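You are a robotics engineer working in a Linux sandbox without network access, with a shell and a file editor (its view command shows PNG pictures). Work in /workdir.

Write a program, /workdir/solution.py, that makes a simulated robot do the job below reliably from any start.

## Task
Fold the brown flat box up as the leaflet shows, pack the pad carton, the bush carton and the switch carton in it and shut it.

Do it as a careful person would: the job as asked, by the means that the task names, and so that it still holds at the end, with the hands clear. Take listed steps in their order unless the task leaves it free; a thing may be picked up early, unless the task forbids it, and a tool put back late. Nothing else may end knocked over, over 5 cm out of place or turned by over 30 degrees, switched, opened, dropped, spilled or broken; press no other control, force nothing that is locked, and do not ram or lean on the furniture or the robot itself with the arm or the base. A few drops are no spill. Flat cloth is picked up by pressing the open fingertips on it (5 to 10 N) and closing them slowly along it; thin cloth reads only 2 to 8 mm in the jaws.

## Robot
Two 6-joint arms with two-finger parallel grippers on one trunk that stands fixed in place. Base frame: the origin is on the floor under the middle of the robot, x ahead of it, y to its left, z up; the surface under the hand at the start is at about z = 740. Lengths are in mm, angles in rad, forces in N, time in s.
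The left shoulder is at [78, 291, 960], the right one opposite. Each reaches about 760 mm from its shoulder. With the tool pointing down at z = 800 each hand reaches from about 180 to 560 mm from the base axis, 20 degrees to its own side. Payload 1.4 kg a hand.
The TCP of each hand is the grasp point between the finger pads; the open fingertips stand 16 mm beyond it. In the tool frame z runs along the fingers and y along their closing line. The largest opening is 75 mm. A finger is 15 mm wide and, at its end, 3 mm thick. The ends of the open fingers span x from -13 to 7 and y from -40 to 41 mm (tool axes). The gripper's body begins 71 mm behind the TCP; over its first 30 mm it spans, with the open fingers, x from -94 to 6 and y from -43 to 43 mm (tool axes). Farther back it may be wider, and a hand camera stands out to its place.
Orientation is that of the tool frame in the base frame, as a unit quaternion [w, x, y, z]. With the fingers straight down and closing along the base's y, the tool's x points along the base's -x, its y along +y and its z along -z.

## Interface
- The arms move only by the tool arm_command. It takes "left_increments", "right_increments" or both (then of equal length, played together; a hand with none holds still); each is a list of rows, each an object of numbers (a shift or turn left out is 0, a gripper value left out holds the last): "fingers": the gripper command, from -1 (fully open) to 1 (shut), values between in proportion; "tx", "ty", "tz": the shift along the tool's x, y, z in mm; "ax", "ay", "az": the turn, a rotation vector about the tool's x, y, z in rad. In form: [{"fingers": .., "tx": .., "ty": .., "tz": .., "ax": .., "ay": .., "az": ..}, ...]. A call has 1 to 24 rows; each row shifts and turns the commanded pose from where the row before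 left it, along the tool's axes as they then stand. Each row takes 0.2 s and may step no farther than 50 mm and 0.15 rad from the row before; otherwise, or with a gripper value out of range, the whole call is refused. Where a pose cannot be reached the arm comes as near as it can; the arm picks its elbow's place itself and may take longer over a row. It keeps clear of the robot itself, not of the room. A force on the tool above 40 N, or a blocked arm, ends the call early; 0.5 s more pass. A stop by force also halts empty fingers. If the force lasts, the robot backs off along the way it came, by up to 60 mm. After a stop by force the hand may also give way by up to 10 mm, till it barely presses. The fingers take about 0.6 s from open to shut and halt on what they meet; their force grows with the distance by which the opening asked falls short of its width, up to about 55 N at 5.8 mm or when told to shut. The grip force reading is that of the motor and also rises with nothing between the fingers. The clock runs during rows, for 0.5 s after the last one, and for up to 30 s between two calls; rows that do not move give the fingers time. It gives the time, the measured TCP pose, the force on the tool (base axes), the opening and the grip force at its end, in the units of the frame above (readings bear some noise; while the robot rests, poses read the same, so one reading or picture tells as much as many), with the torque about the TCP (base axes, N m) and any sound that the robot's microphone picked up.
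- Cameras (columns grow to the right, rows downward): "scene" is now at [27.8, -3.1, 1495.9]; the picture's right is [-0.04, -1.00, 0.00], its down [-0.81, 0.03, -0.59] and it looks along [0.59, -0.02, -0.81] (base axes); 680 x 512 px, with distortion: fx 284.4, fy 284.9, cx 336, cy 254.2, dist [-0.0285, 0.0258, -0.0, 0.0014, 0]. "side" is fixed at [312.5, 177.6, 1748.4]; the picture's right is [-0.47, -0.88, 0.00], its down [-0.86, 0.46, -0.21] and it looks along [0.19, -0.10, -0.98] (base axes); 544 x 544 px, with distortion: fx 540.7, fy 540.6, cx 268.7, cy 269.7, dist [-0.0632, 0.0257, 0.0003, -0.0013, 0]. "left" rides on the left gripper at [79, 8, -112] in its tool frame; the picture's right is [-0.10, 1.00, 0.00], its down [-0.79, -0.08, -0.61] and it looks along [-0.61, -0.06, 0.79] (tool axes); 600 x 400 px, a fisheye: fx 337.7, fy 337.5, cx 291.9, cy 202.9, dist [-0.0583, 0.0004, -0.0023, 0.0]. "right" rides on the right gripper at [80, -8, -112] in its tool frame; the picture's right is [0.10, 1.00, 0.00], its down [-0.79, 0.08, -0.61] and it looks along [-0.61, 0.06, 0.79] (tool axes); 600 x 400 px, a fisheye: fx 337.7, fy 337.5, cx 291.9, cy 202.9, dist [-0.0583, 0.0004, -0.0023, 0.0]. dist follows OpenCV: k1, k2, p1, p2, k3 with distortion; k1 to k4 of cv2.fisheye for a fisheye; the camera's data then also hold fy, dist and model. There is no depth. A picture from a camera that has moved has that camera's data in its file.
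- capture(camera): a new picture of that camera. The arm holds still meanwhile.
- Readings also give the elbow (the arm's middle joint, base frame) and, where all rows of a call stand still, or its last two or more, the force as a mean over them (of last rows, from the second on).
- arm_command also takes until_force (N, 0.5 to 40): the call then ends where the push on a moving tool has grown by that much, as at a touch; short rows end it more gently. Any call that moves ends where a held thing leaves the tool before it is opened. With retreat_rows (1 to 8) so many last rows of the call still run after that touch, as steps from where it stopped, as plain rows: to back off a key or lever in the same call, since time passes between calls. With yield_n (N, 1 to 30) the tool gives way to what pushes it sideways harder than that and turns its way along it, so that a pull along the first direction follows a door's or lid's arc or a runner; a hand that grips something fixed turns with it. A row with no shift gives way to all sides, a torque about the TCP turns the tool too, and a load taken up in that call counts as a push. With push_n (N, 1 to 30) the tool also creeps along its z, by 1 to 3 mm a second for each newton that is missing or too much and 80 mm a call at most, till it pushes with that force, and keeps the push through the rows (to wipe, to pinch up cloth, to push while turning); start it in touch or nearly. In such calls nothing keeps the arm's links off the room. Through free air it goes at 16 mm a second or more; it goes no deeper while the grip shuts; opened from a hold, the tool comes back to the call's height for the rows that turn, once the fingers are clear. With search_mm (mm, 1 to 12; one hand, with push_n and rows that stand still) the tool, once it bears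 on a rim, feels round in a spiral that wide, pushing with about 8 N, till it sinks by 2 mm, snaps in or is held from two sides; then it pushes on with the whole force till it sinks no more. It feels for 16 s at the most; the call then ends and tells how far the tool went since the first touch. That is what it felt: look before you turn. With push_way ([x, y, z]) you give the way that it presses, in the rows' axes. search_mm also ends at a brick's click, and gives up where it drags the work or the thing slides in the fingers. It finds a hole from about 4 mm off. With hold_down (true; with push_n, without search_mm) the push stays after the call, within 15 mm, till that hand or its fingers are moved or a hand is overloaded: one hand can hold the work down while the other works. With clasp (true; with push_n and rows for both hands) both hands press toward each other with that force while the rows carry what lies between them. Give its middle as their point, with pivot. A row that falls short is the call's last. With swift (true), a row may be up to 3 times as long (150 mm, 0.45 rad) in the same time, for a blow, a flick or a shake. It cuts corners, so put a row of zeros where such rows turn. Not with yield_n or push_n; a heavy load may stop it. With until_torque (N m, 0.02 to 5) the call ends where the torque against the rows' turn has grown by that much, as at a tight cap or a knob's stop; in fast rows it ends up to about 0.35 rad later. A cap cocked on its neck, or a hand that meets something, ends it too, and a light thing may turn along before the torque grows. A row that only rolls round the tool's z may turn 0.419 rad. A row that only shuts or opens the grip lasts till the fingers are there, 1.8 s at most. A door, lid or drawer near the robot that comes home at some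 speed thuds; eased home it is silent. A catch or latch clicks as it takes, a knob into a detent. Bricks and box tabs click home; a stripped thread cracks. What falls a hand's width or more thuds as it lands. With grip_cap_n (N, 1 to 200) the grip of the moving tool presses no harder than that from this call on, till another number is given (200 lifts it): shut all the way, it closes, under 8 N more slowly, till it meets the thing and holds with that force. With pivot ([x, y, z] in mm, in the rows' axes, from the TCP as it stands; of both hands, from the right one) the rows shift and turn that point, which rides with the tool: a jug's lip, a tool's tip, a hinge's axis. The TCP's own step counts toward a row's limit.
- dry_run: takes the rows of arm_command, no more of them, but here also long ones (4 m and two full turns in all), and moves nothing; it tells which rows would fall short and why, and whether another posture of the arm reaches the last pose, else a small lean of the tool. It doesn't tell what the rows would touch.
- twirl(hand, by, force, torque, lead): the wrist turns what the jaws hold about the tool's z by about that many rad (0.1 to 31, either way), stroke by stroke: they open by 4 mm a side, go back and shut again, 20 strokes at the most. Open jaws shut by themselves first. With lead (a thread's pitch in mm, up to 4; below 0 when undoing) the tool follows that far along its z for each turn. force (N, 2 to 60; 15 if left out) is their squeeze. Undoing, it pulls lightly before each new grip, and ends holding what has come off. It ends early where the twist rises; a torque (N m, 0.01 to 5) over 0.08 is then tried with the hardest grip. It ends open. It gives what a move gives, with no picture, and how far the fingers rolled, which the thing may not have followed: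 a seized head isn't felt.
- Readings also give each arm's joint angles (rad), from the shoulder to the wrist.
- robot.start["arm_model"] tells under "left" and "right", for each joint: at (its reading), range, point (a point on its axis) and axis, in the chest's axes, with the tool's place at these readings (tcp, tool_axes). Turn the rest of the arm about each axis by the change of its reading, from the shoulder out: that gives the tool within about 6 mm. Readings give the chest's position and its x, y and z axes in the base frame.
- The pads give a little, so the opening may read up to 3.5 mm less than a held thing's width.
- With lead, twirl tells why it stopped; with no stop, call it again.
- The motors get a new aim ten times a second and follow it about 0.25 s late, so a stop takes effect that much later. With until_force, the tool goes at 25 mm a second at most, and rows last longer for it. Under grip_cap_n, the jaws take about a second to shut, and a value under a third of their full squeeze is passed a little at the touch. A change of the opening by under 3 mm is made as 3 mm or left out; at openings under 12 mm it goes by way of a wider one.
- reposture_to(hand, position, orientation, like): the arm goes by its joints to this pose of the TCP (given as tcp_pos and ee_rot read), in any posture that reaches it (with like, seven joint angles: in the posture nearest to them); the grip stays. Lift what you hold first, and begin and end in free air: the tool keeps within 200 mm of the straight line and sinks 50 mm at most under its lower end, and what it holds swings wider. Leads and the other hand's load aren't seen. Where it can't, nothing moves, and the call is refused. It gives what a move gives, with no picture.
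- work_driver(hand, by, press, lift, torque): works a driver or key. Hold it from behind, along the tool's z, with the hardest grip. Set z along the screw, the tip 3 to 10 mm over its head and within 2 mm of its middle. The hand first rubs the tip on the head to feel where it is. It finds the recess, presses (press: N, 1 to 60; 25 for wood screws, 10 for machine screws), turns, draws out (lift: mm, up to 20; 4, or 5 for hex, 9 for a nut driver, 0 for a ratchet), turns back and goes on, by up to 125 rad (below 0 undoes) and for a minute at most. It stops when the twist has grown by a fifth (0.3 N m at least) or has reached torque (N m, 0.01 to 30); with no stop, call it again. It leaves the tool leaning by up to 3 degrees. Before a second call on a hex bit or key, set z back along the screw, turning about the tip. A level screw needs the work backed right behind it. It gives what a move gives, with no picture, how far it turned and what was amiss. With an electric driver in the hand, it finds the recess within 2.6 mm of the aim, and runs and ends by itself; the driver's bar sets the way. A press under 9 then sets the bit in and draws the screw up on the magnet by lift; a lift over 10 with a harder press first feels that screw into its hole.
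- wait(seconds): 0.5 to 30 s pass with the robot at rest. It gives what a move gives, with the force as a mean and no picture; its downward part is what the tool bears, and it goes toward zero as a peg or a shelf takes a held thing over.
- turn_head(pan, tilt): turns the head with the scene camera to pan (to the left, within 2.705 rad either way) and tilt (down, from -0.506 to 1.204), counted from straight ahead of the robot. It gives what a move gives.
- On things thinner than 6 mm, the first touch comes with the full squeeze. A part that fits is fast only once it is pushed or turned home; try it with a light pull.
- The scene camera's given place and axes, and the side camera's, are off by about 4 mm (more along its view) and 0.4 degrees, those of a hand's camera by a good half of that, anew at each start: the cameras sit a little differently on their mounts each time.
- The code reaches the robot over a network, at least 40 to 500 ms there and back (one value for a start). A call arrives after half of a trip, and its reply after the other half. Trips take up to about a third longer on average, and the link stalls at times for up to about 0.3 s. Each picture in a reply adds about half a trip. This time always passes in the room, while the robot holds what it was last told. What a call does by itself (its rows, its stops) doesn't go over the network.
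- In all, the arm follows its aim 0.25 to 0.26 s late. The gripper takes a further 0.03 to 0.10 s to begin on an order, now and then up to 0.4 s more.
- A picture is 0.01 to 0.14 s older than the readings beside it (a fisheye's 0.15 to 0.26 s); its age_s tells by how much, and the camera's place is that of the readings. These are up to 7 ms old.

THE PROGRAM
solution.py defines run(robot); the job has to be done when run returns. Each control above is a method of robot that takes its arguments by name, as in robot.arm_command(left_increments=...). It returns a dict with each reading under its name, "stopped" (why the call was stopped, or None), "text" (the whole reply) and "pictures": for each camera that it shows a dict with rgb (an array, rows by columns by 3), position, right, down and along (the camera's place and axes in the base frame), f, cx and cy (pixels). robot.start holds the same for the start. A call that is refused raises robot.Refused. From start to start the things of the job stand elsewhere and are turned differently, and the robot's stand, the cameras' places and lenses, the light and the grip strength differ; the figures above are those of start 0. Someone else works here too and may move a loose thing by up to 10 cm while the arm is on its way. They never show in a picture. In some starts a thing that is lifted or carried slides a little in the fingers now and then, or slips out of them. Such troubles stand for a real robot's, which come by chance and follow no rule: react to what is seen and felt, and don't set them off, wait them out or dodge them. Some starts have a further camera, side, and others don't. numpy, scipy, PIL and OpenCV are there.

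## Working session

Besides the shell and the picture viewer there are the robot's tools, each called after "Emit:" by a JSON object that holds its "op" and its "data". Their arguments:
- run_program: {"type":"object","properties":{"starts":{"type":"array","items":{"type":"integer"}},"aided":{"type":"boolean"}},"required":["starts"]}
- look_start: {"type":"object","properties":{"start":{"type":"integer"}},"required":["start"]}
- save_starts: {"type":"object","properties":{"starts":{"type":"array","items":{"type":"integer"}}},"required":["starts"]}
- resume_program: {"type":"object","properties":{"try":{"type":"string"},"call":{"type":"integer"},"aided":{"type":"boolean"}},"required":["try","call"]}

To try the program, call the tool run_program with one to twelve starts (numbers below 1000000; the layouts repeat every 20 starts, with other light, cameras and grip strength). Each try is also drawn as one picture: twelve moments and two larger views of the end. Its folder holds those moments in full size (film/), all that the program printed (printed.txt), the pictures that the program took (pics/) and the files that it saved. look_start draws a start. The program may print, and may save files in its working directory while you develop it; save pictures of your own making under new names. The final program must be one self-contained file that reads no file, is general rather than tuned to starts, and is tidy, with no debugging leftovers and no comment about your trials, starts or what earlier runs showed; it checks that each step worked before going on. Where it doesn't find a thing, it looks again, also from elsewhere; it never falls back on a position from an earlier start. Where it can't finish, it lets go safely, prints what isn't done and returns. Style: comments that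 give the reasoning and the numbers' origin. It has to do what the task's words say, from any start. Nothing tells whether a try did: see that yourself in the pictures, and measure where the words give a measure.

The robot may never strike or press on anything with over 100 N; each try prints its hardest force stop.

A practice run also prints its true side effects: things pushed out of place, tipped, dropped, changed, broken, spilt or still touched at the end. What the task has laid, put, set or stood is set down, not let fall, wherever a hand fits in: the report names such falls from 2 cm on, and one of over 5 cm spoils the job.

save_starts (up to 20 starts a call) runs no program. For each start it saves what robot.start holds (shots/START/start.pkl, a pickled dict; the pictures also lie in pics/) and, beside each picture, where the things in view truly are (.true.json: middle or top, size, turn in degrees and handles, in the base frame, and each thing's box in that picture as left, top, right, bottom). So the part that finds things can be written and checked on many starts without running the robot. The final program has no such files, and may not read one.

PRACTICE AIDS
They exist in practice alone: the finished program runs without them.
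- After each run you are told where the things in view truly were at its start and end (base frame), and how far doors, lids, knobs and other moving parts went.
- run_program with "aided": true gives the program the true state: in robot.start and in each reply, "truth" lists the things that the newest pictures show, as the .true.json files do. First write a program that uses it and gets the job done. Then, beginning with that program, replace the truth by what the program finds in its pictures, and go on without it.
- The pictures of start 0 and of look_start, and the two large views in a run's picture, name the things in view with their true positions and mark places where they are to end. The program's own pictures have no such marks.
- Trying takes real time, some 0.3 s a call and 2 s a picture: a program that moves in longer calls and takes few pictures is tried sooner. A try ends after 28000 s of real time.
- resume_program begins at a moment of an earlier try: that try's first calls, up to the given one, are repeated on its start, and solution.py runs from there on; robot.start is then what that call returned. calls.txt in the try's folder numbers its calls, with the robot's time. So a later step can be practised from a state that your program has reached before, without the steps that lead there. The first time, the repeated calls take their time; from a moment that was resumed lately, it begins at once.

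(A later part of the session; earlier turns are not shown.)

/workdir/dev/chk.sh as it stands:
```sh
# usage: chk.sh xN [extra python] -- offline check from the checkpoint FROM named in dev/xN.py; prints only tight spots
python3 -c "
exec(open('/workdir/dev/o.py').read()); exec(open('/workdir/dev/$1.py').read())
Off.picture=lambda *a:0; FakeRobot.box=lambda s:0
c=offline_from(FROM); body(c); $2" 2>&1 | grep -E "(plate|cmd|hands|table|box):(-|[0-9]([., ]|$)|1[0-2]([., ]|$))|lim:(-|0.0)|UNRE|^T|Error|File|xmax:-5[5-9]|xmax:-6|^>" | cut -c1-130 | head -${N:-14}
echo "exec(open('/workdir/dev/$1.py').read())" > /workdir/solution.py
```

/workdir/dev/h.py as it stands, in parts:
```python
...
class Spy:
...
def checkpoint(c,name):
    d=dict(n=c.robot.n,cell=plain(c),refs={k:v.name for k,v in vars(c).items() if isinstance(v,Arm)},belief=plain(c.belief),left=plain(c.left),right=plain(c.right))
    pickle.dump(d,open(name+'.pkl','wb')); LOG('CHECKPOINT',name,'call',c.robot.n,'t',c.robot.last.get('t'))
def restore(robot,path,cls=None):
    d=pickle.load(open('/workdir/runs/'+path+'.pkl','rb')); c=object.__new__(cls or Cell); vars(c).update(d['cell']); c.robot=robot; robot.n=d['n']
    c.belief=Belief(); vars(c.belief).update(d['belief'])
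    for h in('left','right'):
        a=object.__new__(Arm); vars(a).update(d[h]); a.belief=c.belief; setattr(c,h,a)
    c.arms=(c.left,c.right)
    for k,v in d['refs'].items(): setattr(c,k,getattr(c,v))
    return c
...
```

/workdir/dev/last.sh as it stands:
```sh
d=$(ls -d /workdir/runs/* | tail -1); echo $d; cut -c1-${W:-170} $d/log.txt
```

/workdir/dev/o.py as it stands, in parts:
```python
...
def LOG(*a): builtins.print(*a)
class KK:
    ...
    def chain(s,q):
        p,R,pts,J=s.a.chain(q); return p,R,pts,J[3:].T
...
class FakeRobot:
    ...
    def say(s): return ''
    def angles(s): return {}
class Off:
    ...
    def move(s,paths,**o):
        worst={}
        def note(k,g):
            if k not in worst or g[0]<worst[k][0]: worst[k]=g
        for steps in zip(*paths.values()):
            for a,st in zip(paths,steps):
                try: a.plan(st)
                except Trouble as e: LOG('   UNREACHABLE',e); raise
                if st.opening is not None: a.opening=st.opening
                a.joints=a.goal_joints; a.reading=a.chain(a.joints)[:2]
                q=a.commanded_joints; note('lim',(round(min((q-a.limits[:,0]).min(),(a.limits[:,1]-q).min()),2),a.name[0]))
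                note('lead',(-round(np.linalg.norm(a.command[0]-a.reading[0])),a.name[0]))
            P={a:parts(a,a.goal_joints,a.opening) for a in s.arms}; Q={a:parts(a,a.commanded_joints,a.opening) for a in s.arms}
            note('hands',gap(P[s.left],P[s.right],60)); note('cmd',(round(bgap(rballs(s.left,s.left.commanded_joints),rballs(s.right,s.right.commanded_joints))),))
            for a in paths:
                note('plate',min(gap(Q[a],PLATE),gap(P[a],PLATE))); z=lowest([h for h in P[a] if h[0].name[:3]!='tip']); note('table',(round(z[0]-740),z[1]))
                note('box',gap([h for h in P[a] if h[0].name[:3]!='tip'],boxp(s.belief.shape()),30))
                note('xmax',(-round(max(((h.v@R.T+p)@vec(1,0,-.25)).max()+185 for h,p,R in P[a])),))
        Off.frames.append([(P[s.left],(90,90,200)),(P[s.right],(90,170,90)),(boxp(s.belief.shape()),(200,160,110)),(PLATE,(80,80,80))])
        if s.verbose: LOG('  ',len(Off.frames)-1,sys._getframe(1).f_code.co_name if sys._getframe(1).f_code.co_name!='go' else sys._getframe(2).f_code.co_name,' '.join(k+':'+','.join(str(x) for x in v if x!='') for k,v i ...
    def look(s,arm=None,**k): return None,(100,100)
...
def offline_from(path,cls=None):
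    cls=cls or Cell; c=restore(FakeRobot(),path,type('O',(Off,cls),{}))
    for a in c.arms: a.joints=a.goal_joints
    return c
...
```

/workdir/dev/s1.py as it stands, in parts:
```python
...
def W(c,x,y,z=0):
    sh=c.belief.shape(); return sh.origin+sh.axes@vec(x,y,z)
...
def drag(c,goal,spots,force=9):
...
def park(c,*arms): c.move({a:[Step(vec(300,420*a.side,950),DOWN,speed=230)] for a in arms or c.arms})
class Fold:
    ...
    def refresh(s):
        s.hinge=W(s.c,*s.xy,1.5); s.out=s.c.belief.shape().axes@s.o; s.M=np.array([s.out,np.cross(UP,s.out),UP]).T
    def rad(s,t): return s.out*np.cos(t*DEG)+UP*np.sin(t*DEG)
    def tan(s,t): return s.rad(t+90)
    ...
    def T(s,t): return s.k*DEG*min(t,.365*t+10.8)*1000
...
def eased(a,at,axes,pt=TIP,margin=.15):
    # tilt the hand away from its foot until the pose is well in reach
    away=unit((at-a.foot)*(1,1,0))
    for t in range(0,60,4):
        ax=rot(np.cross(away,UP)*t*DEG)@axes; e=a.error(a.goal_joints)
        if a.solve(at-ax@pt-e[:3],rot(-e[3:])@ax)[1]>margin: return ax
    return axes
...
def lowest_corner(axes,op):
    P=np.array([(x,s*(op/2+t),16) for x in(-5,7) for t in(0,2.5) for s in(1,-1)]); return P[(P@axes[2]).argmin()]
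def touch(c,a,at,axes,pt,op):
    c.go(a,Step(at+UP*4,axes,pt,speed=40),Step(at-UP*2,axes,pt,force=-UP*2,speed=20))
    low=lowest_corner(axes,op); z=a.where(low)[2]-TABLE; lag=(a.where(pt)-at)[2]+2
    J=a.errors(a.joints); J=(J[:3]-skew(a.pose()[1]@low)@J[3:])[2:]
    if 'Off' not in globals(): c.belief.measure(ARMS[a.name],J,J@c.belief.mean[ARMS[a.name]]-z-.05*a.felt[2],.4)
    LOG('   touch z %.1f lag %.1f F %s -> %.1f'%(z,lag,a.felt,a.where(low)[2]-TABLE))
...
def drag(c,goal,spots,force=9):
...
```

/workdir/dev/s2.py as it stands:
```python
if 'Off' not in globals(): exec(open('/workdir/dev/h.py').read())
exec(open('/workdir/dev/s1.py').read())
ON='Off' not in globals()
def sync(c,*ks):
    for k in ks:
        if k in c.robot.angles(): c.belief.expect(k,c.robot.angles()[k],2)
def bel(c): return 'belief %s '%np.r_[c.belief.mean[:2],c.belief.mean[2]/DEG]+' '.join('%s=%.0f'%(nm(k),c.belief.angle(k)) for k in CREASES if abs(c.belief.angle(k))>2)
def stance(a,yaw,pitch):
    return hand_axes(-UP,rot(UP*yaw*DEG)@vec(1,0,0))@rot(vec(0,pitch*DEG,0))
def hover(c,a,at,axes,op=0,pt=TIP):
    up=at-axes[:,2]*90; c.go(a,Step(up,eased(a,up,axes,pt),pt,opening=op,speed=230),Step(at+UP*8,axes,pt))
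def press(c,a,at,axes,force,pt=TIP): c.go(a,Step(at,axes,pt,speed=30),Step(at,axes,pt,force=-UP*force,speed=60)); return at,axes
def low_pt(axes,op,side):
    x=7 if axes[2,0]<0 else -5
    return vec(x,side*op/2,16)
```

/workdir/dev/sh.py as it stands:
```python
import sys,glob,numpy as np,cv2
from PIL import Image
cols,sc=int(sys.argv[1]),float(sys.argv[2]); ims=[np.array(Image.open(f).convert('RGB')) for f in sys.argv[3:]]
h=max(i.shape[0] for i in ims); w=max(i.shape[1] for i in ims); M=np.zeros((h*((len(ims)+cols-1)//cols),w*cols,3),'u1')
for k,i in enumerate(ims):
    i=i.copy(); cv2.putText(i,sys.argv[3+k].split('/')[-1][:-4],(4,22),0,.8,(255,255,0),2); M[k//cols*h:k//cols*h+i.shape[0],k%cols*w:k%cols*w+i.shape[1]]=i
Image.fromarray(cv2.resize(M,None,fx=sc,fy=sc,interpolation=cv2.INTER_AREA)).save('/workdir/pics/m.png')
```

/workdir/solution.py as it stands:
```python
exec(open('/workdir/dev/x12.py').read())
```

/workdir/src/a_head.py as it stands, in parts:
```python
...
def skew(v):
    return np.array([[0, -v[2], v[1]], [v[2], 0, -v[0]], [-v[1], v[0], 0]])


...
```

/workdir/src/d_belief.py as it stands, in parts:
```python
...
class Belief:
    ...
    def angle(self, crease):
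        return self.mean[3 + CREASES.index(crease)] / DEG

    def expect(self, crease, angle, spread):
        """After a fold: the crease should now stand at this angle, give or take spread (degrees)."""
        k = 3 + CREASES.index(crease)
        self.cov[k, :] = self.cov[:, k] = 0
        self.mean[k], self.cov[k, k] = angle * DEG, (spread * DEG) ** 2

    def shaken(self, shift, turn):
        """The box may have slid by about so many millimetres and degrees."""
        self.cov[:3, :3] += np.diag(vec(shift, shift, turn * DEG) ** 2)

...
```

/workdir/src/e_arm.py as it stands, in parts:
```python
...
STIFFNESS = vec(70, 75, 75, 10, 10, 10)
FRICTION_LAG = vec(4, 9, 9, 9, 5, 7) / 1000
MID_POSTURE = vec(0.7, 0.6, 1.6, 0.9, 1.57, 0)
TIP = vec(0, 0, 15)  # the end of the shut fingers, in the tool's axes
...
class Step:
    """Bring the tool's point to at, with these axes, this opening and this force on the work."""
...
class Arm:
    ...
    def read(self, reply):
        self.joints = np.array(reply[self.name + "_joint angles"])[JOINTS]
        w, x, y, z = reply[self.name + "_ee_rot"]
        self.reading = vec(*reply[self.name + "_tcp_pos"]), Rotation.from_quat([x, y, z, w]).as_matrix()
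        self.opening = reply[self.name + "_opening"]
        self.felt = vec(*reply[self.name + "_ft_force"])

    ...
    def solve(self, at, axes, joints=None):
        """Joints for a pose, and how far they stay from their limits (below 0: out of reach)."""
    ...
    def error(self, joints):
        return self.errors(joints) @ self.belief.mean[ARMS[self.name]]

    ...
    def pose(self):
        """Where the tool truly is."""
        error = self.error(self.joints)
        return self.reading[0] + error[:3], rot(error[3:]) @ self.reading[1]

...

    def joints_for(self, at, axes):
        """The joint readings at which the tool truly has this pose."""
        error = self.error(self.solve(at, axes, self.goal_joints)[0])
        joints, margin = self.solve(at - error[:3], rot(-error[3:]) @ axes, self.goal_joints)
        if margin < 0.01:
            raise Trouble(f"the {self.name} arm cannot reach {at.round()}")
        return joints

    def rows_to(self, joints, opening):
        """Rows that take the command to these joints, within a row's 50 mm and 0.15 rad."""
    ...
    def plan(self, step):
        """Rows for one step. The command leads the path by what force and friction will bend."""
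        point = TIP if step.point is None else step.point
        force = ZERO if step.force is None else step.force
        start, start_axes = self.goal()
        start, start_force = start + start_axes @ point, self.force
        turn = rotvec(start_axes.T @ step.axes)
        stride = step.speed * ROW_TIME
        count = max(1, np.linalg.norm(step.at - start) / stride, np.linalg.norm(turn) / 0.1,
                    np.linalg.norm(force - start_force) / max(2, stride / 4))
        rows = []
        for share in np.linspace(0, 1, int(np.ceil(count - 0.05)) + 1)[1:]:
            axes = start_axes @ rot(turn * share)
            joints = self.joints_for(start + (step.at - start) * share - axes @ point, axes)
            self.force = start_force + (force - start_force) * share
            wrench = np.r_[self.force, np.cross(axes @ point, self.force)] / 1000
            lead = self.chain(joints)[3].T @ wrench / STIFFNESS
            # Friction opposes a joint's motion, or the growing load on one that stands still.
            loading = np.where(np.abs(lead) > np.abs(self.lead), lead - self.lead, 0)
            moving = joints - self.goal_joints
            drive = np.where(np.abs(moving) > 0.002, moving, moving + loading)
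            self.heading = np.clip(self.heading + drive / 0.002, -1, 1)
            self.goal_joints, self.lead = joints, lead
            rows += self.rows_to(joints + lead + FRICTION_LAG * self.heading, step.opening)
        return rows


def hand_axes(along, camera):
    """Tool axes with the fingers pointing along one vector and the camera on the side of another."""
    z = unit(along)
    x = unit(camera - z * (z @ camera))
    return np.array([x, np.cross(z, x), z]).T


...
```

```bash
cd /workdir && python3 - <<'E'
exec(open('/workdir/dev/o.py').read())
np.set_printoptions(precision=4)
c=offline_from('039_start13/C')
for h in('left','right'):
    m=c.belief.mean[ARMS[h]]; s=np.sqrt(np.diag(c.belief.cov))[ARMS[h]]
    print(h,'zero',m[:6],'\n sag',m[12:16],s[12:16],'\n gain',m[22:],s[22:])
print(c.belief.mean[:3])
a=c.left; at=vec(515,58,742); ax=hand_axes(-UP,vec(0,1,0))@rot(vec(0,-30*DEG,0)); q=a.solve(at-ax@TIP,ax)[0]; p,R,pts,J=a.chain(q)
Jp=J[:3]-skew(R@TIP)@J[3:]; np.set_printoptions(precision=1); print(Jp, '\n',(Jp/STIFFNESS)@Jp.T/1000)
E
ls -la --time-style=full-iso runs/040_start13 | head; tail -12 runs/040_start13/calls.txt | cut -c1-150
```

```text
left zero [-0.0037 -0.004  -0.0085 -0.0069 -0.0118 -0.016 ] 
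 sag [ 0.0026  0.0044 -0.0006  0.0221] [0.0021 0.0032 0.0101 0.0173] 
 gain [-0.0206 -0.0231 -0.0037 -0.0121  0.0074 -0.0066] [0.0065 0.0132 0.0047 0.0114 0.0134 0.0019]
right zero [ 0.0069 -0.0043 -0.0004 -0.0626  0.0124  0.0591] 
 sag [0.0017 0.0006 0.0064 0.0194] [0.0023 0.0042 0.01   0.0175] 
 gain [-0.0078 -0.0026 -0.0028 -0.0075 -0.0154 -0.0051] [0.0055 0.0181 0.0052 0.012  0.0275 0.0018]
[387.5143  31.7356   3.163 ]
[[-242.1 -201.3 -326.7 -231.9   78.6  -44. ]
 [-454.9   83.9  136.1   96.6  161.3   -0. ]
 [  -0.  -493.  -266.6  -36.2  -47.3    0. ]] 
 [[ 9.  -0.2  3. ]
 [-0.2  6.8 -2.1]
 [ 3.  -2.1  4.5]]
total 1076
drwxr-xr-x  4 agent agent    4096 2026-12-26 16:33:15.961759674 +0000 .
drwxr-xr-x 44 agent agent    4096 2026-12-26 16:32:34.081761554 +0000 ..
-rw-r--r--  1 agent agent    1262 1970-01-01 00:00:00.000000000 +0000 calls.txt
drwxr-xr-x  2 agent agent    4096 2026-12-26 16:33:15.925759675 +0000 film
-rw-r--r--  1 agent agent 1072367 1970-01-01 00:00:00.000000000 +0000 film.png
-rw-r--r--  1 agent agent     489 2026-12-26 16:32:56.633760542 +0000 log.txt
drwxr-xr-x  2 agent agent    4096 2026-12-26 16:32:44.342702601 +0000 pics
-rw-r--r--  1 agent agent       0 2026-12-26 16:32:34.677761528 +0000 printed.txt
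-rw-r--r--  1 agent agent      41 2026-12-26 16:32:34.099281477 +0000 solution.py
51 89.4 s capture
52 92.2 s arm_command
53 96.1 s arm_command
54 100.5 s arm_command
55 100.6 s capture
56 102.2 s arm_command
57 104.4 s arm_command
58 106.0 s arm_command
59 106.9 s arm_command
60 107.9 s arm_command
61 109.1 s arm_command
62 110.5 s arm_command
```

```bash
cd /workdir && python3 - <<'E'
s=open('src/e_arm.py').read()
s=s.replace('''MID_POSTURE =''','''FLEX = 0.1  # under load the links bend by a further tenth of the joints' lag, which no reading shows
MID_POSTURE =''')
s=s.replace('''        error = self.error(self.joints)
        return self.reading[0] + error[:3]''','''        error = self.error(self.joints) - FLEX * self.chain(self.joints)[3] @ self.lead
        return self.reading[0] + error[:3]''')
s=s.replace("rows += self.rows_to(joints + lead + FRICTION_LAG","rows += self.rows_to(joints + (1 + FLEX) * lead + FRICTION_LAG")
s=s.replace('''    def joints_for(''','''    def give(self, way, point=TIP):
        """How many millimetres the tool's point gives along a way for each newton along it."""
        _, axes, _, jacobian = self.chain(self.joints)
        return ((np.r_[way, np.cross(axes @ point, way)] @ jacobian) ** 2 / STIFFNESS).sum() / 1000

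    def joints_for(''')
open('src/e_arm.py','w').write(s)
s=open('dev/o.py').read()
s=s.replace("a.joints=a.goal_joints; a.reading=a.chain(a.joints)[:2]\n                q=","a.joints=a.goal_joints+FLEX*a.lead; a.reading=a.chain(a.joints)[:2]\n                q=")
open('dev/o.py','w').write(s)
E
cat >> dev/s2.py <<'E'
def sweep(c,a,f,axes,pt,ts,where,force,extra=0.,tol=3,log=True):
    # follows an arc; what the tip lags is made up by more force along the arc
    for t in ts:
        for k in range(4):
            c.go(a,Step(where(t),axes,pt,force=force(t)+extra*f.tan(t),speed=120))
            err=where(t)-a.where(pt); lag=err@f.tan(t)
            if log: LOG('   t',t,'x %.1f lag %.1f rad %.1f side %.1f'%(extra,lag,-err@f.rad(t),err@f.M[:,1]),c.robot.say())
            extra+=.8*lag/a.give(f.tan(t),pt)
            if lag<(tol if t==ts[-1] else 2.5*tol): break
    return extra
E
cat > dev/x12.py <<'E'
exec(open('/workdir/dev/s2.py').read())
def flick(c,L,f,axes,op,r,H,top,holder):
    pt=low_pt(axes,op,np.sign(axes[:,1]@f.out))
    dz=((pt-lowest_corner(axes,op))@axes[2])*UP; e=f.at(r,0)+f.out*6; up=e+UP*70
    c.go(L,Step(up,eased(L,up,axes,pt),pt,op,speed=230),Step(e+UP*12,axes,pt)); c.belief.shaken(3,1); c.look(L); f.refresh(); e=f.at(r,0)+dz
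    touch(c,L,e+f.out*5,axes,pt,op); ha=holder()
    c.go(L,Step(e,axes,pt,force=-f.out*(H+1)-UP*2,speed=20)); f.say(L,pt,'H',bel(c))
    x=sweep(c,L,f,axes,pt,(8,18,28,top),lambda t:f.at(r,t),lambda t:-f.rad(t)*H+f.tan(t)*f.T(t)/r,1.)
    rest=.635*(top-17)
    c.go(L,*[Step(f.at(r,t),axes,pt,force=-f.rad(t)*h+f.tan(t)*f.T(top)/r*(t-rest)/(top-rest),speed=200) for t,h in (((top+rest)/2,H*.7),(rest,H*.3))],Step(f.at(r+6,rest),axes,pt,speed=60)); f.say(L,pt,'down')
    return pt,rest
def raise_side(c,L,f,axes,pt,t0,top=150):
    d=min(12,f.at(51,t0)[2]-TABLE-1.5)
    where=lambda t:f.at(51,t)+axes[:,2]*np.interp(t,(25,70),(d,14)) if t<85 else f.at(37,t)
    def force(t):
        eps=25-max(0,t-30)*.4
        return f.T(t)/37*f.tan(t) if t>85 else max(f.T(t),80)/np.interp(t,(65,80),(51,45))/np.sin((t+eps)*DEG)*f.rad(180-eps)
    c.go(L,Step(where(t0)+f.out*7,axes,pt,speed=40),Step(where(t0),axes,pt,force=force(t0),speed=40)); f.say(L,pt,'on')
    x=sweep(c,L,f,axes,pt,(30,45,60,80,100,120,137,top),where,force,1.)
    c.go(L,*[Step(f.at(38,t),axes,pt,force=f.T(top)/37*f.tan(t)*max(0,t-90)/62,speed=100) for t in (135,120,105,90,70)],Step(f.at(42,70)+f.out*5+UP*50,axes,pt))
def side(c,sx):
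    L,R=c.arms; key=('side',sx)
    at=W(c,-42*sx,47,3); hx=stance(R,110 if sx<0 else 95,16); hp=vec(7,0,16); hover(c,R,at,hx,50,hp)
    f=Fold(c,101.5*sx,-28,(sx,0),.31); axes=f.axes(6,vec(0,1,0),-30)
    def holder(): c.go(R,Step(at,hx,hp,speed=30),Step(at,hx,hp,force=-UP*17+f.out*1.5,speed=60)); LOG('   held',R.where(hp)-at,R.felt)
    pt,rest=flick(c,L,f,axes,50,50.9,6,36,holder)
    if ON and c.robot.angles()[key]<6: raise SystemExit
    raise_side(c,L,f,axes,pt,rest); f.say(L,pt,'rest')
    c.go(R,Step(at,hx,hp,speed=60),Step(at+UP*15,hx,hp,speed=60),Step(at-hx[:,2]*90,hx,hp))
    c.belief.expect(key,85,12); c.belief.shaken(6,1.5); LOG(c.look(L)[1],c.look(R)[1],bel(c),c.robot.say())
def body(c):
    for sx in (-1,1):
        if sx>0: L,R=c.arms; drag(c,vec(385,30,np.pi),{L:(0,-155),R:(0,275)}); c.look(L); c.look(R)
        side(c,sx)
        if ON: checkpoint(c,'s%d'%sx)
FROM='035_start13/far'
def run(robot):
    c=restore(Spy(robot),FROM)
    try: body(c)
    except SystemExit: pass
E
N=30 sh dev/chk.sh x12
```

```text
   24 hover lim:0.16,r hands:45.0,body,cam box:7.1,mid+,e-+
   27 holder lim:0.16,r lead:-101,r table:18,mid+ box:4.9,mid+,e-+
   44 side lim:0.16,r table:18,mid+ box:4.9,mid+,e-+
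```

Emit:
{"op": "resume_program", "data": {"try": "035_start13", "call": 52, "aided": true}}

```text
start 13: the program ran to its end; ended at 156 s after 46 calls; force stops 0; side effects: kit box is still touched; picture: runs/041_start13/film.png
truly, at the start (base frame, mm): brown flat box middle [374.0, 34.0, 741.0], turned 172.0 degrees; pad carton middle [377.0, 341.0, 748.0], turned -11.0 degrees; brown flat box inside top [374.0, 32.0, 743.0], turned 172.0 degrees; bush carton middle [601.0, -307.0, 750.0], turned 54.0 degrees; switch carton middle [410.0, -372.0, 751.0], turned -56.0 degrees; brown flat box lid flap middle [335.0, -240.0, 741.0], turned to 0.0 degrees (shut 90.0, open 0.0); brown flat box lid middle [348.0, -153.0, 741.0], turned to -0.0 degrees (shut 90.0, open 0.0); brown flat box right side middle [248.0, 52.0, 741.0], turned to 0.0 degrees (shut 90.0, open 0.0); brown flat box right lid wing middle [232.0, -140.0, 741.0], turned to 0.0 degrees (shut 90.0, open 0.0); brown flat box right front ear middle [262.0, 148.0, 741.0], turned to -0.0 degrees (shut 90.0, open 0.0); brown flat box left lid wing middle [462.0, -173.0, 741.0], turned to 0.0 degrees (shut 90.0, open 0.0); brown flat box right back ear middle [235.0, -44.0, 741.0], turned to 0.0 degrees (shut 90.0, open 0.0); brown flat box back wall middle [360.0, -62.0, 741.0], turned to -0.0 degrees (shut 90.0, open 0.0); brown flat box front wall middle [388.0, 130.0, 741.0], turned to -0.0 degrees (shut 90.0, open 0.0); brown flat box wall top middle [392.0, 159.0, 741.0], turned to -0.0 degrees (shut 90.0, open 0.0); brown flat box inner wall middle [396.0, 187.0, 741.0], turned to -0.0 degrees (shut 90.0, open 0.0)
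truly, at the end (base frame, mm): brown flat box middle [389.0, 30.0, 741.0], turned 180.0 degrees; pad carton middle [377.0, 341.0, 748.0], turned -11.0 degrees; brown flat box inside top [389.0, 29.0, 743.0], turned 180.0 degrees; bush carton middle [601.0, -307.0, 750.0], turned 54.0 degrees; switch carton middle [410.0, -372.0, 751.0], turned -56.0 degrees; brown flat box right side middle [262.0, 31.0, 742.0], turned to 0.3 degrees (shut 90.0, open 0.0); brown flat box back wall middle [389.0, -67.0, 741.0], turned to 0.2 degrees (shut 90.0, open 0.0); brown flat box left back ear middle [499.0, -66.0, 766.0], turned to -10.4 degrees (shut 90.0, open 0.0); brown flat box right front ear middle [262.0, 128.0, 742.0], turned to 0.0 degrees (shut 90.0, open 0.0); brown flat box left side middle [494.0, 30.0, 767.0], turned to 82.4 degrees (shut 90.0, open 0.0); brown flat box right back ear middle [262.0, -66.0, 742.0], turned to 0.1 degrees (shut 90.0, open 0.0); brown flat box lid middle [389.0, -159.0, 742.0], turned to -0.1 degrees (shut 90.0, open 0.0); brown flat box left lid wing middle [505.0, -162.0, 742.0], turned to 0.2 degrees (shut 90.0, open 0.0); brown flat box front wall middle [389.0, 128.0, 742.0], turned to 0.0 degrees (shut 90.0, open 0.0); brown flat box wall top middle [389.0, 157.0, 742.0], turned to -0.1 degrees (shut 90.0, open 0.0); brown flat box left front ear middle [499.0, 127.0, 766.0], turned to -10.4 degrees (shut 90.0, open 0.0)
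truly, parts that move: brown flat box lid flap turns from 90 (shut) to 0 (open) degrees: 0 at the start, -0.1 to 0 on the way, -0 at the end; brown flat box lid turns from 90 (shut) to 0 (open) degrees: -0 at the start, -0.1 to -0 on the way, -0.1 at the end; brown flat box right side turns from 90 (shut) to 0 (open) degrees: 0 at the start, 0 to 2.9 on the way, 0.3 at the end; brown flat box right lid wing turns from 90 (shut) to 0 (open) degrees: 0 at the start, 0 to 0.2 on the way, 0.2 at the end; brown flat box right front ear turns from 90 (shut) to 0 (open) degrees: -0 at the start, -0 to -0 on the way, 0 at the end; brown flat box left lid wing turns from 90 (shut) to 0 (open) degrees: 0 at the start, 0 to 0.2 on the way, 0.2 at the end; brown flat box right back ear turns from 90 (shut) to 0 (open) degrees: 0 at the start, 0 to 0.1 on the way, 0.1 at the end; brown flat box back wall turns from 90 (shut) to 0 (open) degrees: -0 at the start, -0 to 0.2 on the way, 0.2 at the end
```

```bash
cd /workdir && sh dev/last.sh
```

```text
/workdir/runs/041_start13
   touch z -0.7 lag 1.3 F [-0.5  0.4  4.8] -> -0.3
   held [2.  1.8 5.9] [-3.5 -2.3 23.8]
   H belief [356.   31.1 178.2]  [53.6  0.8  0.3] F [7.4 1.3 3.5] #58 box [360, 28, 741] 178.0 t0 
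   t 8 x 1.0 lag 3.4 rad 1.5 side -1.6 #59 box [360, 28, 741] 178.0 t0 s-=2
   t 18 x 1.7 lag 3.5 rad 1.3 side -2.2 #60 box [360, 28, 741] 178.0 t0 s-=13
   t 28 x 2.6 lag 4.7 rad 0.8 side -3.1 #61 box [360, 29, 741] 179.0 t0 s-=22
   t 36 x 3.8 lag -0.9 rad 1.4 side -3.1 #62 box [360, 29, 741] 179.0 t0 s-=38
   down [50.5  0.9 11.5] F [-0.1  0.2 -0.6] #63 box [360, 29, 741] 179.0 t0 s-=10
   on [49.7 -5.3  0.7] F [ 8.  -1.1 -0.7] #64 box [360, 29, 741] 179.0 t0 s-=11
   t 30 x 1.0 lag 0.5 rad -0.7 side -0.1 #65 box [360, 29, 741] 179.0 t0 s-=29
   t 45 x 1.1 lag 2.7 rad 0.5 side -0.6 #66 box [360, 29, 741] 179.0 t0 s-=41
   t 60 x 1.7 lag -1.2 rad 2.0 side -1.2 #67 box [360, 29, 741] 179.0 t0 s-=61
   t 80 x 1.5 lag -12.7 rad -1.4 side -1.1 #68 box [360, 29, 741] 179.0 t0 s-=101
   t 100 x 0.2 lag -20.0 rad -2.7 side 4.3 #69 box [360, 29, 741] 179.0 t0 s-=136 e-+=-2 e--=-2
   t 120 x -1.4 lag -8.9 rad 1.9 side 4.4 #70 box [360, 29, 741] 179.0 t0 s-=137 e-+=-4 e--=-4
   t 137 x -2.2 lag 0.1 rad 2.8 side 4.6 #71 box [360, 29, 741] 179.0 t0 s-=139 e-+=-8 e--=-8
   t 150 x -2.1 lag 6.0 rad 2.1 side 4.9 #72 box [360, 29, 741] 179.0 t0 s-=143 e-+=-17 e--=-17
   t 150 x -1.5 lag 4.4 rad 2.6 side 4.8 #73 box [360, 29, 741] 179.0 t0 s-=145 e-+=-24 e--=-24
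   t 150 x -1.0 lag 4.2 rad 2.5 side 4.9 #74 box [360, 29, 741] 179.0 t0 s-=146 e-+=-26 e--=-26
   t 150 x -0.5 lag 3.3 rad 2.6 side 5.0 #75 box [360, 29, 741] 179.0 t0 s-=147 e-+=-29 e--=-29
   rest [15.6 -0.1 81.9] F [-0.8 -0.  -2.3] #76 box [360, 29, 741] 179.0 t0 s-=83 e-+=-10 e--=-10
(131, 168) (0, 159) belief [357.6  29.4 178.9] s-=83 #79 box [360, 29, 742] 179.0 t0 s-=83 e-+=-10 e--=-10
CHECKPOINT s-1 call 79 t None
   drag [10.1 -1.4 -0. ] [10.  -0.4 -0. ]
   drag [ 1.7 -2.2 -0. ] [-1.5 -0.8 -0. ]
   touch z 1.6 lag 3.6 F [-1.5  5.3 17.1] -> -0.5
   held [0.4 0.6 6. ] [ 1.  -0.6 22.8]
   H belief [388.2  33.  180.5] s-=83 [49.1 -4.  -1.3] F [7.7 0.2 0.5] #93 box [389, 30, 741] 180.0 t0 s-=82 e-+=-10 e--=-10
   t 8 x 1.0 lag 4.1 rad -2.2 side 4.5 #94 box [389, 30, 741] 180.0 t0 s+=3 s-=82 e-+=-10 e--=-10
   t 18 x 2.1 lag -33.3 rad -39.2 side -18.5 #95 box [389, 30, 741] 180.0 t0 s-=82 e-+=-10 e--=-10
   t 28 x -2.4 lag -23.1 rad -30.1 side -6.6 #96 box [389, 30, 741] 180.0 t0 s-=82 e-+=-10
   t 36 x -5.3 lag -5.0 rad -17.2 side 8.3 #97 box [389, 30, 741] 180.0 t0 s-=82 e-+=-10
   down [51.4  1.5  8.5] F [-0.7  0.6 -1.6] #98 box [389, 30, 741] 180.0 t0 s-=82 e-+=-10 e--=-10
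```

```bash
cd /workdir && python3 - <<'E'
s=open('dev/x12.py').read()
s=s.replace("""    c.go(L,Step(e,axes,pt,force=-f.out*(H+1)-UP*2,speed=20)); f.say(L,pt,'H',bel(c))
""","""    c.go(L,Step(e,axes,pt,force=-f.out*5-UP*3,speed=20)); f.say(L,pt,'in')
    c.go(L,Step(e-UP*2,axes,pt,force=-f.out*4-UP*5,speed=20)); f.say(L,pt,'down')
    c.go(L,Step(e,axes,pt,force=-f.out*H-UP*2,speed=20)); f.say(L,pt,'H',bel(c))
""")
s=s.replace("(sx,0),.31)","(sx,0),.24)").replace("hp=vec(7,0,16)","hp=low_pt(hx,0,0)").replace("W(c,-42*sx,47,3)","W(c,-38*sx,47,3)").replace("for sx in (-1,1):","for sx in (1,):").replace("035_start13/far","041_start13/s-1").replace("where,force,1.)","where,force,.5)")
open('dev/x12.py','w').write(s)
E
N=30 sh dev/chk.sh x12
```

```text
   3 hover lim:0.13,r hands:36.9,body,cam box:10.8,tail+,e-+
   6 holder lim:0.13,r lead:-99,r box:7.6,tail+,e-+
   25 side lim:0.13,r box:7.6,tail+,e-+
```

Emit:
{"op": "resume_program", "data": {"try": "041_start13", "call": 79, "aided": true}}

```text
start 13: the program ran to its end; ended at 171 s after 35 calls; force stops 0; side effects: none; picture: runs/042_start13/film.png
truly, at the start (base frame, mm): brown flat box middle [374.0, 34.0, 741.0], turned 172.0 degrees; pad carton middle [377.0, 341.0, 748.0], turned -11.0 degrees; brown flat box inside top [374.0, 32.0, 743.0], turned 172.0 degrees; bush carton middle [601.0, -307.0, 750.0], turned 54.0 degrees; switch carton middle [410.0, -372.0, 751.0], turned -56.0 degrees; brown flat box lid flap middle [335.0, -240.0, 741.0], turned to 0.0 degrees (shut 90.0, open 0.0); brown flat box lid middle [348.0, -153.0, 741.0], turned to -0.0 degrees (shut 90.0, open 0.0); brown flat box right side middle [248.0, 52.0, 741.0], turned to 0.0 degrees (shut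 90.0, open 0.0); brown flat box right lid wing middle [232.0, -140.0, 741.0], turned to 0.0 degrees (shut 90.0, open 0.0); brown flat box right front ear middle [262.0, 148.0, 741.0], turned to -0.0 degrees (shut 90.0, open 0.0); brown flat box left lid wing middle [462.0, -173.0, 741.0], turned to 0.0 degrees (shut 90.0, open 0.0); brown flat box right back ear middle [235.0, -44.0, 741.0], turned to 0.0 degrees (shut 90.0, open 0.0); brown flat box back wall middle [360.0, -62.0, 741.0], turned to -0.0 degrees (shut 90.0, open 0.0); brown flat box front wall middle [388.0, 130.0, 741.0], turned to -0.0 degrees (shut 90.0, open 0.0); brown flat box wall top middle [392.0, 159.0, 741.0], turned to -0.0 degrees (shut 90.0, open 0.0); brown flat box inner wall middle [396.0, 187.0, 741.0], turned to -0.0 degrees (shut 90.0, open 0.0)
truly, at the end (base frame, mm): brown flat box middle [389.0, 31.0, 741.0], turned 180.0 degrees; pad carton middle [377.0, 341.0, 748.0], turned -11.0 degrees; brown flat box inside top [389.0, 29.0, 743.0], turned 180.0 degrees; bush carton middle [601.0, -307.0, 750.0], turned 54.0 degrees; switch carton middle [410.0, -372.0, 751.0], turned -56.0 degrees; brown flat box right side middle [273.0, 31.0, 763.0], turned to 55.8 degrees (shut 90.0, open 0.0); brown flat box left back ear middle [499.0, -66.0, 766.0], turned to -10.4 degrees (shut 90.0, open 0.0); brown flat box back wall middle [389.0, -66.0, 742.0], turned to 0.0 degrees (shut 90.0, open 0.0); brown flat box right front ear middle [273.0, 129.0, 763.0], turned to 0.0 degrees (shut 90.0, open 0.0); brown flat box left side middle [494.0, 31.0, 767.0], turned to 82.4 degrees (shut 90.0, open 0.0); brown flat box right back ear middle [273.0, -66.0, 763.0], turned to 0.1 degrees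 (shut 90.0, open 0.0); brown flat box lid middle [388.0, -158.0, 742.0], turned to -0.0 degrees (shut 90.0, open 0.0); brown flat box front wall middle [389.0, 128.0, 742.0], turned to 0.1 degrees (shut 90.0, open 0.0); brown flat box left lid wing middle [505.0, -162.0, 742.0], turned to 0.2 degrees (shut 90.0, open 0.0); brown flat box wall top middle [389.0, 157.0, 742.0], turned to -0.1 degrees (shut 90.0, open 0.0); brown flat box inner wall middle [389.0, 185.0, 742.0], turned to 0.1 degrees (shut 90.0, open 0.0)
truly, parts that move: brown flat box lid flap turns from 90 (shut) to 0 (open) degrees: 0 at the start, 0 to 0 on the way, -0 at the end; brown flat box lid turns from 90 (shut) to 0 (open) degrees: -0 at the start, -0.1 to -0 on the way, -0 at the end; brown flat box right side turns from 90 (shut) to 0 (open) degrees: 0 at the start, 0 to 98.9 on the way, 55.8 at the end; brown flat box right lid wing turns from 90 (shut) to 0 (open) degrees: 0 at the start, 0 to 0.2 on the way, 0.2 at the end; brown flat box right front ear turns from 90 (shut) to 0 (open) degrees: -0 at the start, -0 to -0 on the way, 0 at the end; brown flat box left lid wing turns from 90 (shut) to 0 (open) degrees: 0 at the start, 0 to 0.2 on the way, 0.2 at the end; brown flat box right back ear turns from 90 (shut) to 0 (open) degrees: 0 at the start, 0 to 0.1 on the way, 0.1 at the end; brown flat box back wall turns from 90 (shut) to 0 (open) degrees: -0 at the start, -0 to 0.2 on the way, 0 at the end
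```

```bash
cd /workdir && sh dev/last.sh | sed 's/s-=8[0-9] e.*//'
```

```text
/workdir/runs/042_start13
   drag [ 9.9 -1.9 -0. ] [ 9.2 -0.7 -0. ]
   drag [ 2.7 -2.3 -0. ] [-1.  -0.7 -0. ]
   touch z 1.5 lag 3.5 F [-1.8  4.5 16.7] -> -0.5
   held [1.1 0.6 4. ] [-0.5 -2.4 22.1]
   in [49.4 -4.  -0.7] F [ 7.8 -1.9  0.8] #93 box [388, 30, 741] -180.0 t0 
   down [49.6 -3.3 -2. ] F [ 5.  -4.4 11.4] #94 box [388, 30, 741] -180.0 t0 
   H belief [387.9  32.8 180.8] s-=83 [49.7 -4.6 -1.9] F [ 6.  -0.2 -0.4] #95 box [388, 30, 741] -180.0 t0 
   t 8 x 1.0 lag 3.2 rad -1.2 side 5.1 #96 box [388, 30, 741] -180.0 t0 s+=5 
   t 18 x 1.9 lag 5.0 rad -1.5 side 5.8 #97 box [388, 30, 741] -180.0 t0 s+=13 
   t 28 x 2.9 lag 4.2 rad -1.7 side 6.5 #98 box [389, 30, 741] 180.0 t0 s+=24 
   t 36 x 3.6 lag -21.8 rad -18.1 side -3.0 #99 box [389, 31, 741] 180.0 t0 s+=10 
   down [52.6 -1.6  8.9] F [-1.9  0.4 -1.4] #100 box [389, 31, 741] 180.0 t0 s+=10 
   on [47.2  4.5  3.1] F [ 4.5 -0.8  1.2] #101 box [389, 31, 741] 180.0 t0 s+=10 
   t 30 x 0.5 lag 1.8 rad -0.3 side 0.1 #102 box [389, 31, 741] 180.0 t0 s+=23 
   t 45 x 0.8 lag 4.8 rad 0.9 side 1.5 #103 box [389, 31, 741] 180.0 t0 s+=34 
   t 60 x 1.3 lag 7.9 rad 2.6 side 2.5 #104 box [389, 31, 741] 180.0 t0 s+=46 
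   t 60 x 2.1 lag 5.9 rad 3.0 side 2.8 #105 box [389, 31, 741] 180.0 t0 s+=49 
   t 80 x 2.7 lag -13.7 rad 2.9 side 1.8 #106 box [389, 31, 741] 180.0 t0 s+=99 
   t 100 x 1.4 lag -33.9 rad 15.6 side -1.5 #107 box [389, 31, 741] 180.0 t0 s+=59 
   t 120 x -2.6 lag -14.9 rad 11.7 side 1.4 #108 box [389, 31, 741] 180.0 t0 s+=56 
   t 137 x -5.3 lag -5.2 rad 6.3 side 0.4 #109 box [389, 31, 741] 180.0 t0 s+=56 
   t 150 x -6.8 lag -2.6 rad 3.2 side 0.2 #110 box [389, 31, 741] 180.0 t0 s+=56 
   rest [21.9 -1.6 86.9] F [-0.5 -0.6 -0.3] #111 box [389, 31, 741] 180.0 t0 s+=56 
(105, 192) (64, 115) belief [387.   33.6 180.5] s+=58 s-=84 #114 box [389, 31, 741] 180.0 t0 s+=56 
CHECKPOINT s1 call 114 t None
```

```bash
cd /workdir && cat >> dev/s2.py <<'E'
def stand(c,R,x,y,yaw,pitch,op=50):
    at=W(c,x,y,3); hx=stance(R,yaw,pitch); hp=low_pt(hx,0,0); hover(c,R,at,hx,op,hp); return at,hx,hp
def bear(c,R,h,force=17,side=ZERO):
    c.go(R,Step(*h,speed=30),Step(*h,force=-UP*force+side,speed=60))
def leave(c,R,h):
    at,hx,hp=h; up=at-hx[:,2]*90; c.go(R,Step(*h,speed=60),Step(at+UP*15,hx,hp,speed=60),Step(up,eased(R,up,hx,hp),hp))
def overfold(c,L,f,axes,pt,top,r=30):
    x=sweep(c,L,f,axes,pt,[t for t in (85,105,122,135) if t<top-6]+[top],lambda t:f.at(r,t),lambda t:f.T(t)/r*f.tan(t)-f.rad(t),-.5,tol=2)
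    rest=.635*(top-17)
    c.go(L,*[Step(f.at(r+1,t),axes,pt,force=f.T(top)/r*f.tan(t)*max(0,t-rest-5)/(top-rest),speed=100) for t in np.linspace(top-15,rest-15,5)])
E
cat > dev/x13.py <<'E'
exec(open('/workdir/dev/s2.py').read())
def body(c):
    L,R=c.arms; sx=1; key=('side',sx)
    h=stand(c,R,-38*sx,47,95,16)
    f=Fold(c,101.5*sx,-28,(sx,0),.24); axes=f.axes(6,vec(0,1,0),-30); pt=low_pt(axes,50,np.sign(axes[:,1]@f.out))
    t0=c.belief.angle(key); e=f.at(51,t0)+f.out*7; c.go(L,Step(e+UP*30,axes,pt,50),Step(e-UP*15,axes,pt,speed=60)); bear(c,R,h,17,f.out*1.5)
    overfold(c,L,f,axes,pt,148); c.go(L,Step(f.at(35,70)+f.out*5+UP*50,axes,pt)); leave(c,R,h)
    c.belief.expect(key,85,12); c.belief.shaken(6,1.5); LOG(c.look(L)[1],c.look(R)[1],bel(c),c.robot.say())
    if ON: park(c); c.look(); checkpoint(c,'sides')
FROM='042_start13/s1'
def run(robot):
    c=restore(Spy(robot),FROM); body(c)
E
N=30 sh dev/chk.sh x13
```

```text
   0 hover lim:0.12,r box:11.2,tail+,e-+
   1 body box:11.7,mid-,s+
   2 bear lim:0.12,r lead:-100,r box:7.9,tail+,e-+
   8 overfold hands:29.6,mid+,cam cmd:51 box:8.8,mid-,s+
   10 leave lim:0.13,r box:7.9,tail+,e-+
```

Emit:
{"op": "resume_program", "data": {"try": "042_start13", "call": 114, "aided": true}}

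```text
start 13: the program ran to its end; ended at 193 s after 18 calls; force stops 0; side effects: none; picture: runs/043_start13/film.png
truly, at the start (base frame, mm): brown flat box middle [374.0, 34.0, 741.0], turned 172.0 degrees; pad carton middle [377.0, 341.0, 748.0], turned -11.0 degrees; brown flat box inside top [374.0, 32.0, 743.0], turned 172.0 degrees; bush carton middle [601.0, -307.0, 750.0], turned 54.0 degrees; switch carton middle [410.0, -372.0, 751.0], turned -56.0 degrees; brown flat box lid flap middle [335.0, -240.0, 741.0], turned to 0.0 degrees (shut 90.0, open 0.0); brown flat box lid middle [348.0, -153.0, 741.0], turned to -0.0 degrees (shut 90.0, open 0.0); brown flat box right side middle [248.0, 52.0, 741.0], turned to 0.0 degrees (shut 90.0, open 0.0); brown flat box right lid wing middle [232.0, -140.0, 741.0], turned to 0.0 degrees (shut 90.0, open 0.0); brown flat box right front ear middle [262.0, 148.0, 741.0], turned to -0.0 degrees (shut 90.0, open 0.0); brown flat box left lid wing middle [462.0, -173.0, 741.0], turned to 0.0 degrees (shut 90.0, open 0.0); brown flat box right back ear middle [235.0, -44.0, 741.0], turned to 0.0 degrees (shut 90.0, open 0.0); brown flat box back wall middle [360.0, -62.0, 741.0], turned to -0.0 degrees (shut 90.0, open 0.0); brown flat box front wall middle [388.0, 130.0, 741.0], turned to -0.0 degrees (shut 90.0, open 0.0); brown flat box wall top middle [392.0, 159.0, 741.0], turned to -0.0 degrees (shut 90.0, open 0.0); brown flat box inner wall middle [396.0, 187.0, 741.0], turned to -0.0 degrees (shut 90.0, open 0.0)
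truly, at the end (base frame, mm): brown flat box middle [389.0, 31.0, 741.0], turned 180.0 degrees; pad carton middle [377.0, 341.0, 748.0], turned -11.0 degrees; brown flat box inside top [389.0, 30.0, 743.0], turned 180.0 degrees; bush carton middle [601.0, -307.0, 750.0], turned 54.0 degrees; switch carton middle [410.0, -372.0, 751.0], turned -56.0 degrees; brown flat box lid flap middle [388.0, -246.0, 742.0], turned to -0.0 degrees (shut 90.0, open 0.0); brown flat box inner wall middle [390.0, 186.0, 742.0], turned to 0.1 degrees (shut 90.0, open 0.0); brown flat box right lid wing middle [272.0, -161.0, 742.0], turned to 0.2 degrees (shut 90.0, open 0.0); brown flat box right front ear middle [282.0, 129.0, 766.0], turned to -0.6 degrees (shut 90.0, open 0.0); brown flat box wall top middle [389.0, 157.0, 742.0], turned to -0.1 degrees (shut 90.0, open 0.0); brown flat box lid middle [388.0, -158.0, 742.0], turned to -0.0 degrees (shut 90.0, open 0.0); brown flat box front wall middle [389.0, 128.0, 742.0], turned to 0.1 degrees (shut 90.0, open 0.0); brown flat box left lid wing middle [505.0, -162.0, 742.0], turned to 0.2 degrees (shut 90.0, open 0.0); brown flat box left front ear middle [499.0, 128.0, 766.0], turned to -10.4 degrees (shut 90.0, open 0.0); brown flat box right back ear middle [282.0, -65.0, 766.0], turned to -0.8 degrees (shut 90.0, open 0.0); brown flat box back wall middle [389.0, -66.0, 742.0], turned to 0.0 degrees (shut 90.0, open 0.0)
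truly, parts that move: brown flat box lid flap turns from 90 (shut) to 0 (open) degrees: 0 at the start, 0 to 0 on the way, -0 at the end; brown flat box lid turns from 90 (shut) to 0 (open) degrees: -0 at the start, -0.1 to -0 on the way, -0 at the end; brown flat box right side turns from 90 (shut) to 0 (open) degrees: 0 at the start, 0 to 141.4 on the way, 78.4 at the end; brown flat box right lid wing turns from 90 (shut) to 0 (open) degrees: 0 at the start, 0 to 0.2 on the way, 0.2 at the end; brown flat box right front ear turns from 90 (shut) to 0 (open) degrees: -0 at the start, -14 to -0 on the way, -0.6 at the end; brown flat box left lid wing turns from 90 (shut) to 0 (open) degrees: 0 at the start, 0 to 0.2 on the way, 0.2 at the end; brown flat box right back ear turns from 90 (shut) to 0 (open) degrees: 0 at the start, -13.9 to 0.1 on the way, -0.8 at the end; brown flat box back wall turns from 90 (shut) to 0 (open) degrees: -0 at the start, -0 to 0.2 on the way, 0 at the end
```

```bash
cd /workdir && sh dev/last.sh | sed 's/s-=8[0-9] e.*//'; ls runs/043_start13/pics | tail -4
```

```text
/workdir/runs/043_start13
   t 85 x -0.5 lag -14.1 rad -1.7 side 0.2 #118 box [389, 31, 741] 180.0 t0 s+=111 
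   t 105 x -1.8 lag -7.6 rad 1.5 side -0.2 #119 box [389, 31, 741] 180.0 t0 s+=117 
   t 122 x -2.8 lag -4.2 rad 2.7 side -0.5 #120 box [389, 31, 741] 180.0 t0 s+=127 
   t 135 x -3.5 lag -2.0 rad 3.5 side -1.1 #121 box [389, 31, 741] 180.0 t0 s+=135 
   t 148 x -4.0 lag 4.1 rad 3.7 side -1.7 #122 box [389, 31, 741] 180.0 t0 s+=137 
   t 148 x -2.5 lag 2.9 rad 4.0 side -1.3 #123 box [389, 31, 741] 180.0 t0 s+=139 
   t 148 x -1.4 lag 2.2 rad 3.8 side -1.2 #124 box [389, 31, 741] 180.0 t0 s+=140 
   t 148 x -0.6 lag 1.7 rad 3.9 side -1.3 #125 box [389, 31, 741] 180.0 t0 s+=141 
(126, 192) (63, 107) belief [387.4  33.5 180.5] s+=80 s-=84 #130 box [389, 31, 741] 180.0 t0 s+=78 
CHECKPOINT sides call 132 t None
161_right.json
161_right.png
164_scene.json
164_scene.png
```

```bash
cd /workdir
python3 dev/sh.py 2 1 runs/043_start13/pics/161_right.png runs/043_start13/pics/164_scene.png
```

```text
(no output)
```

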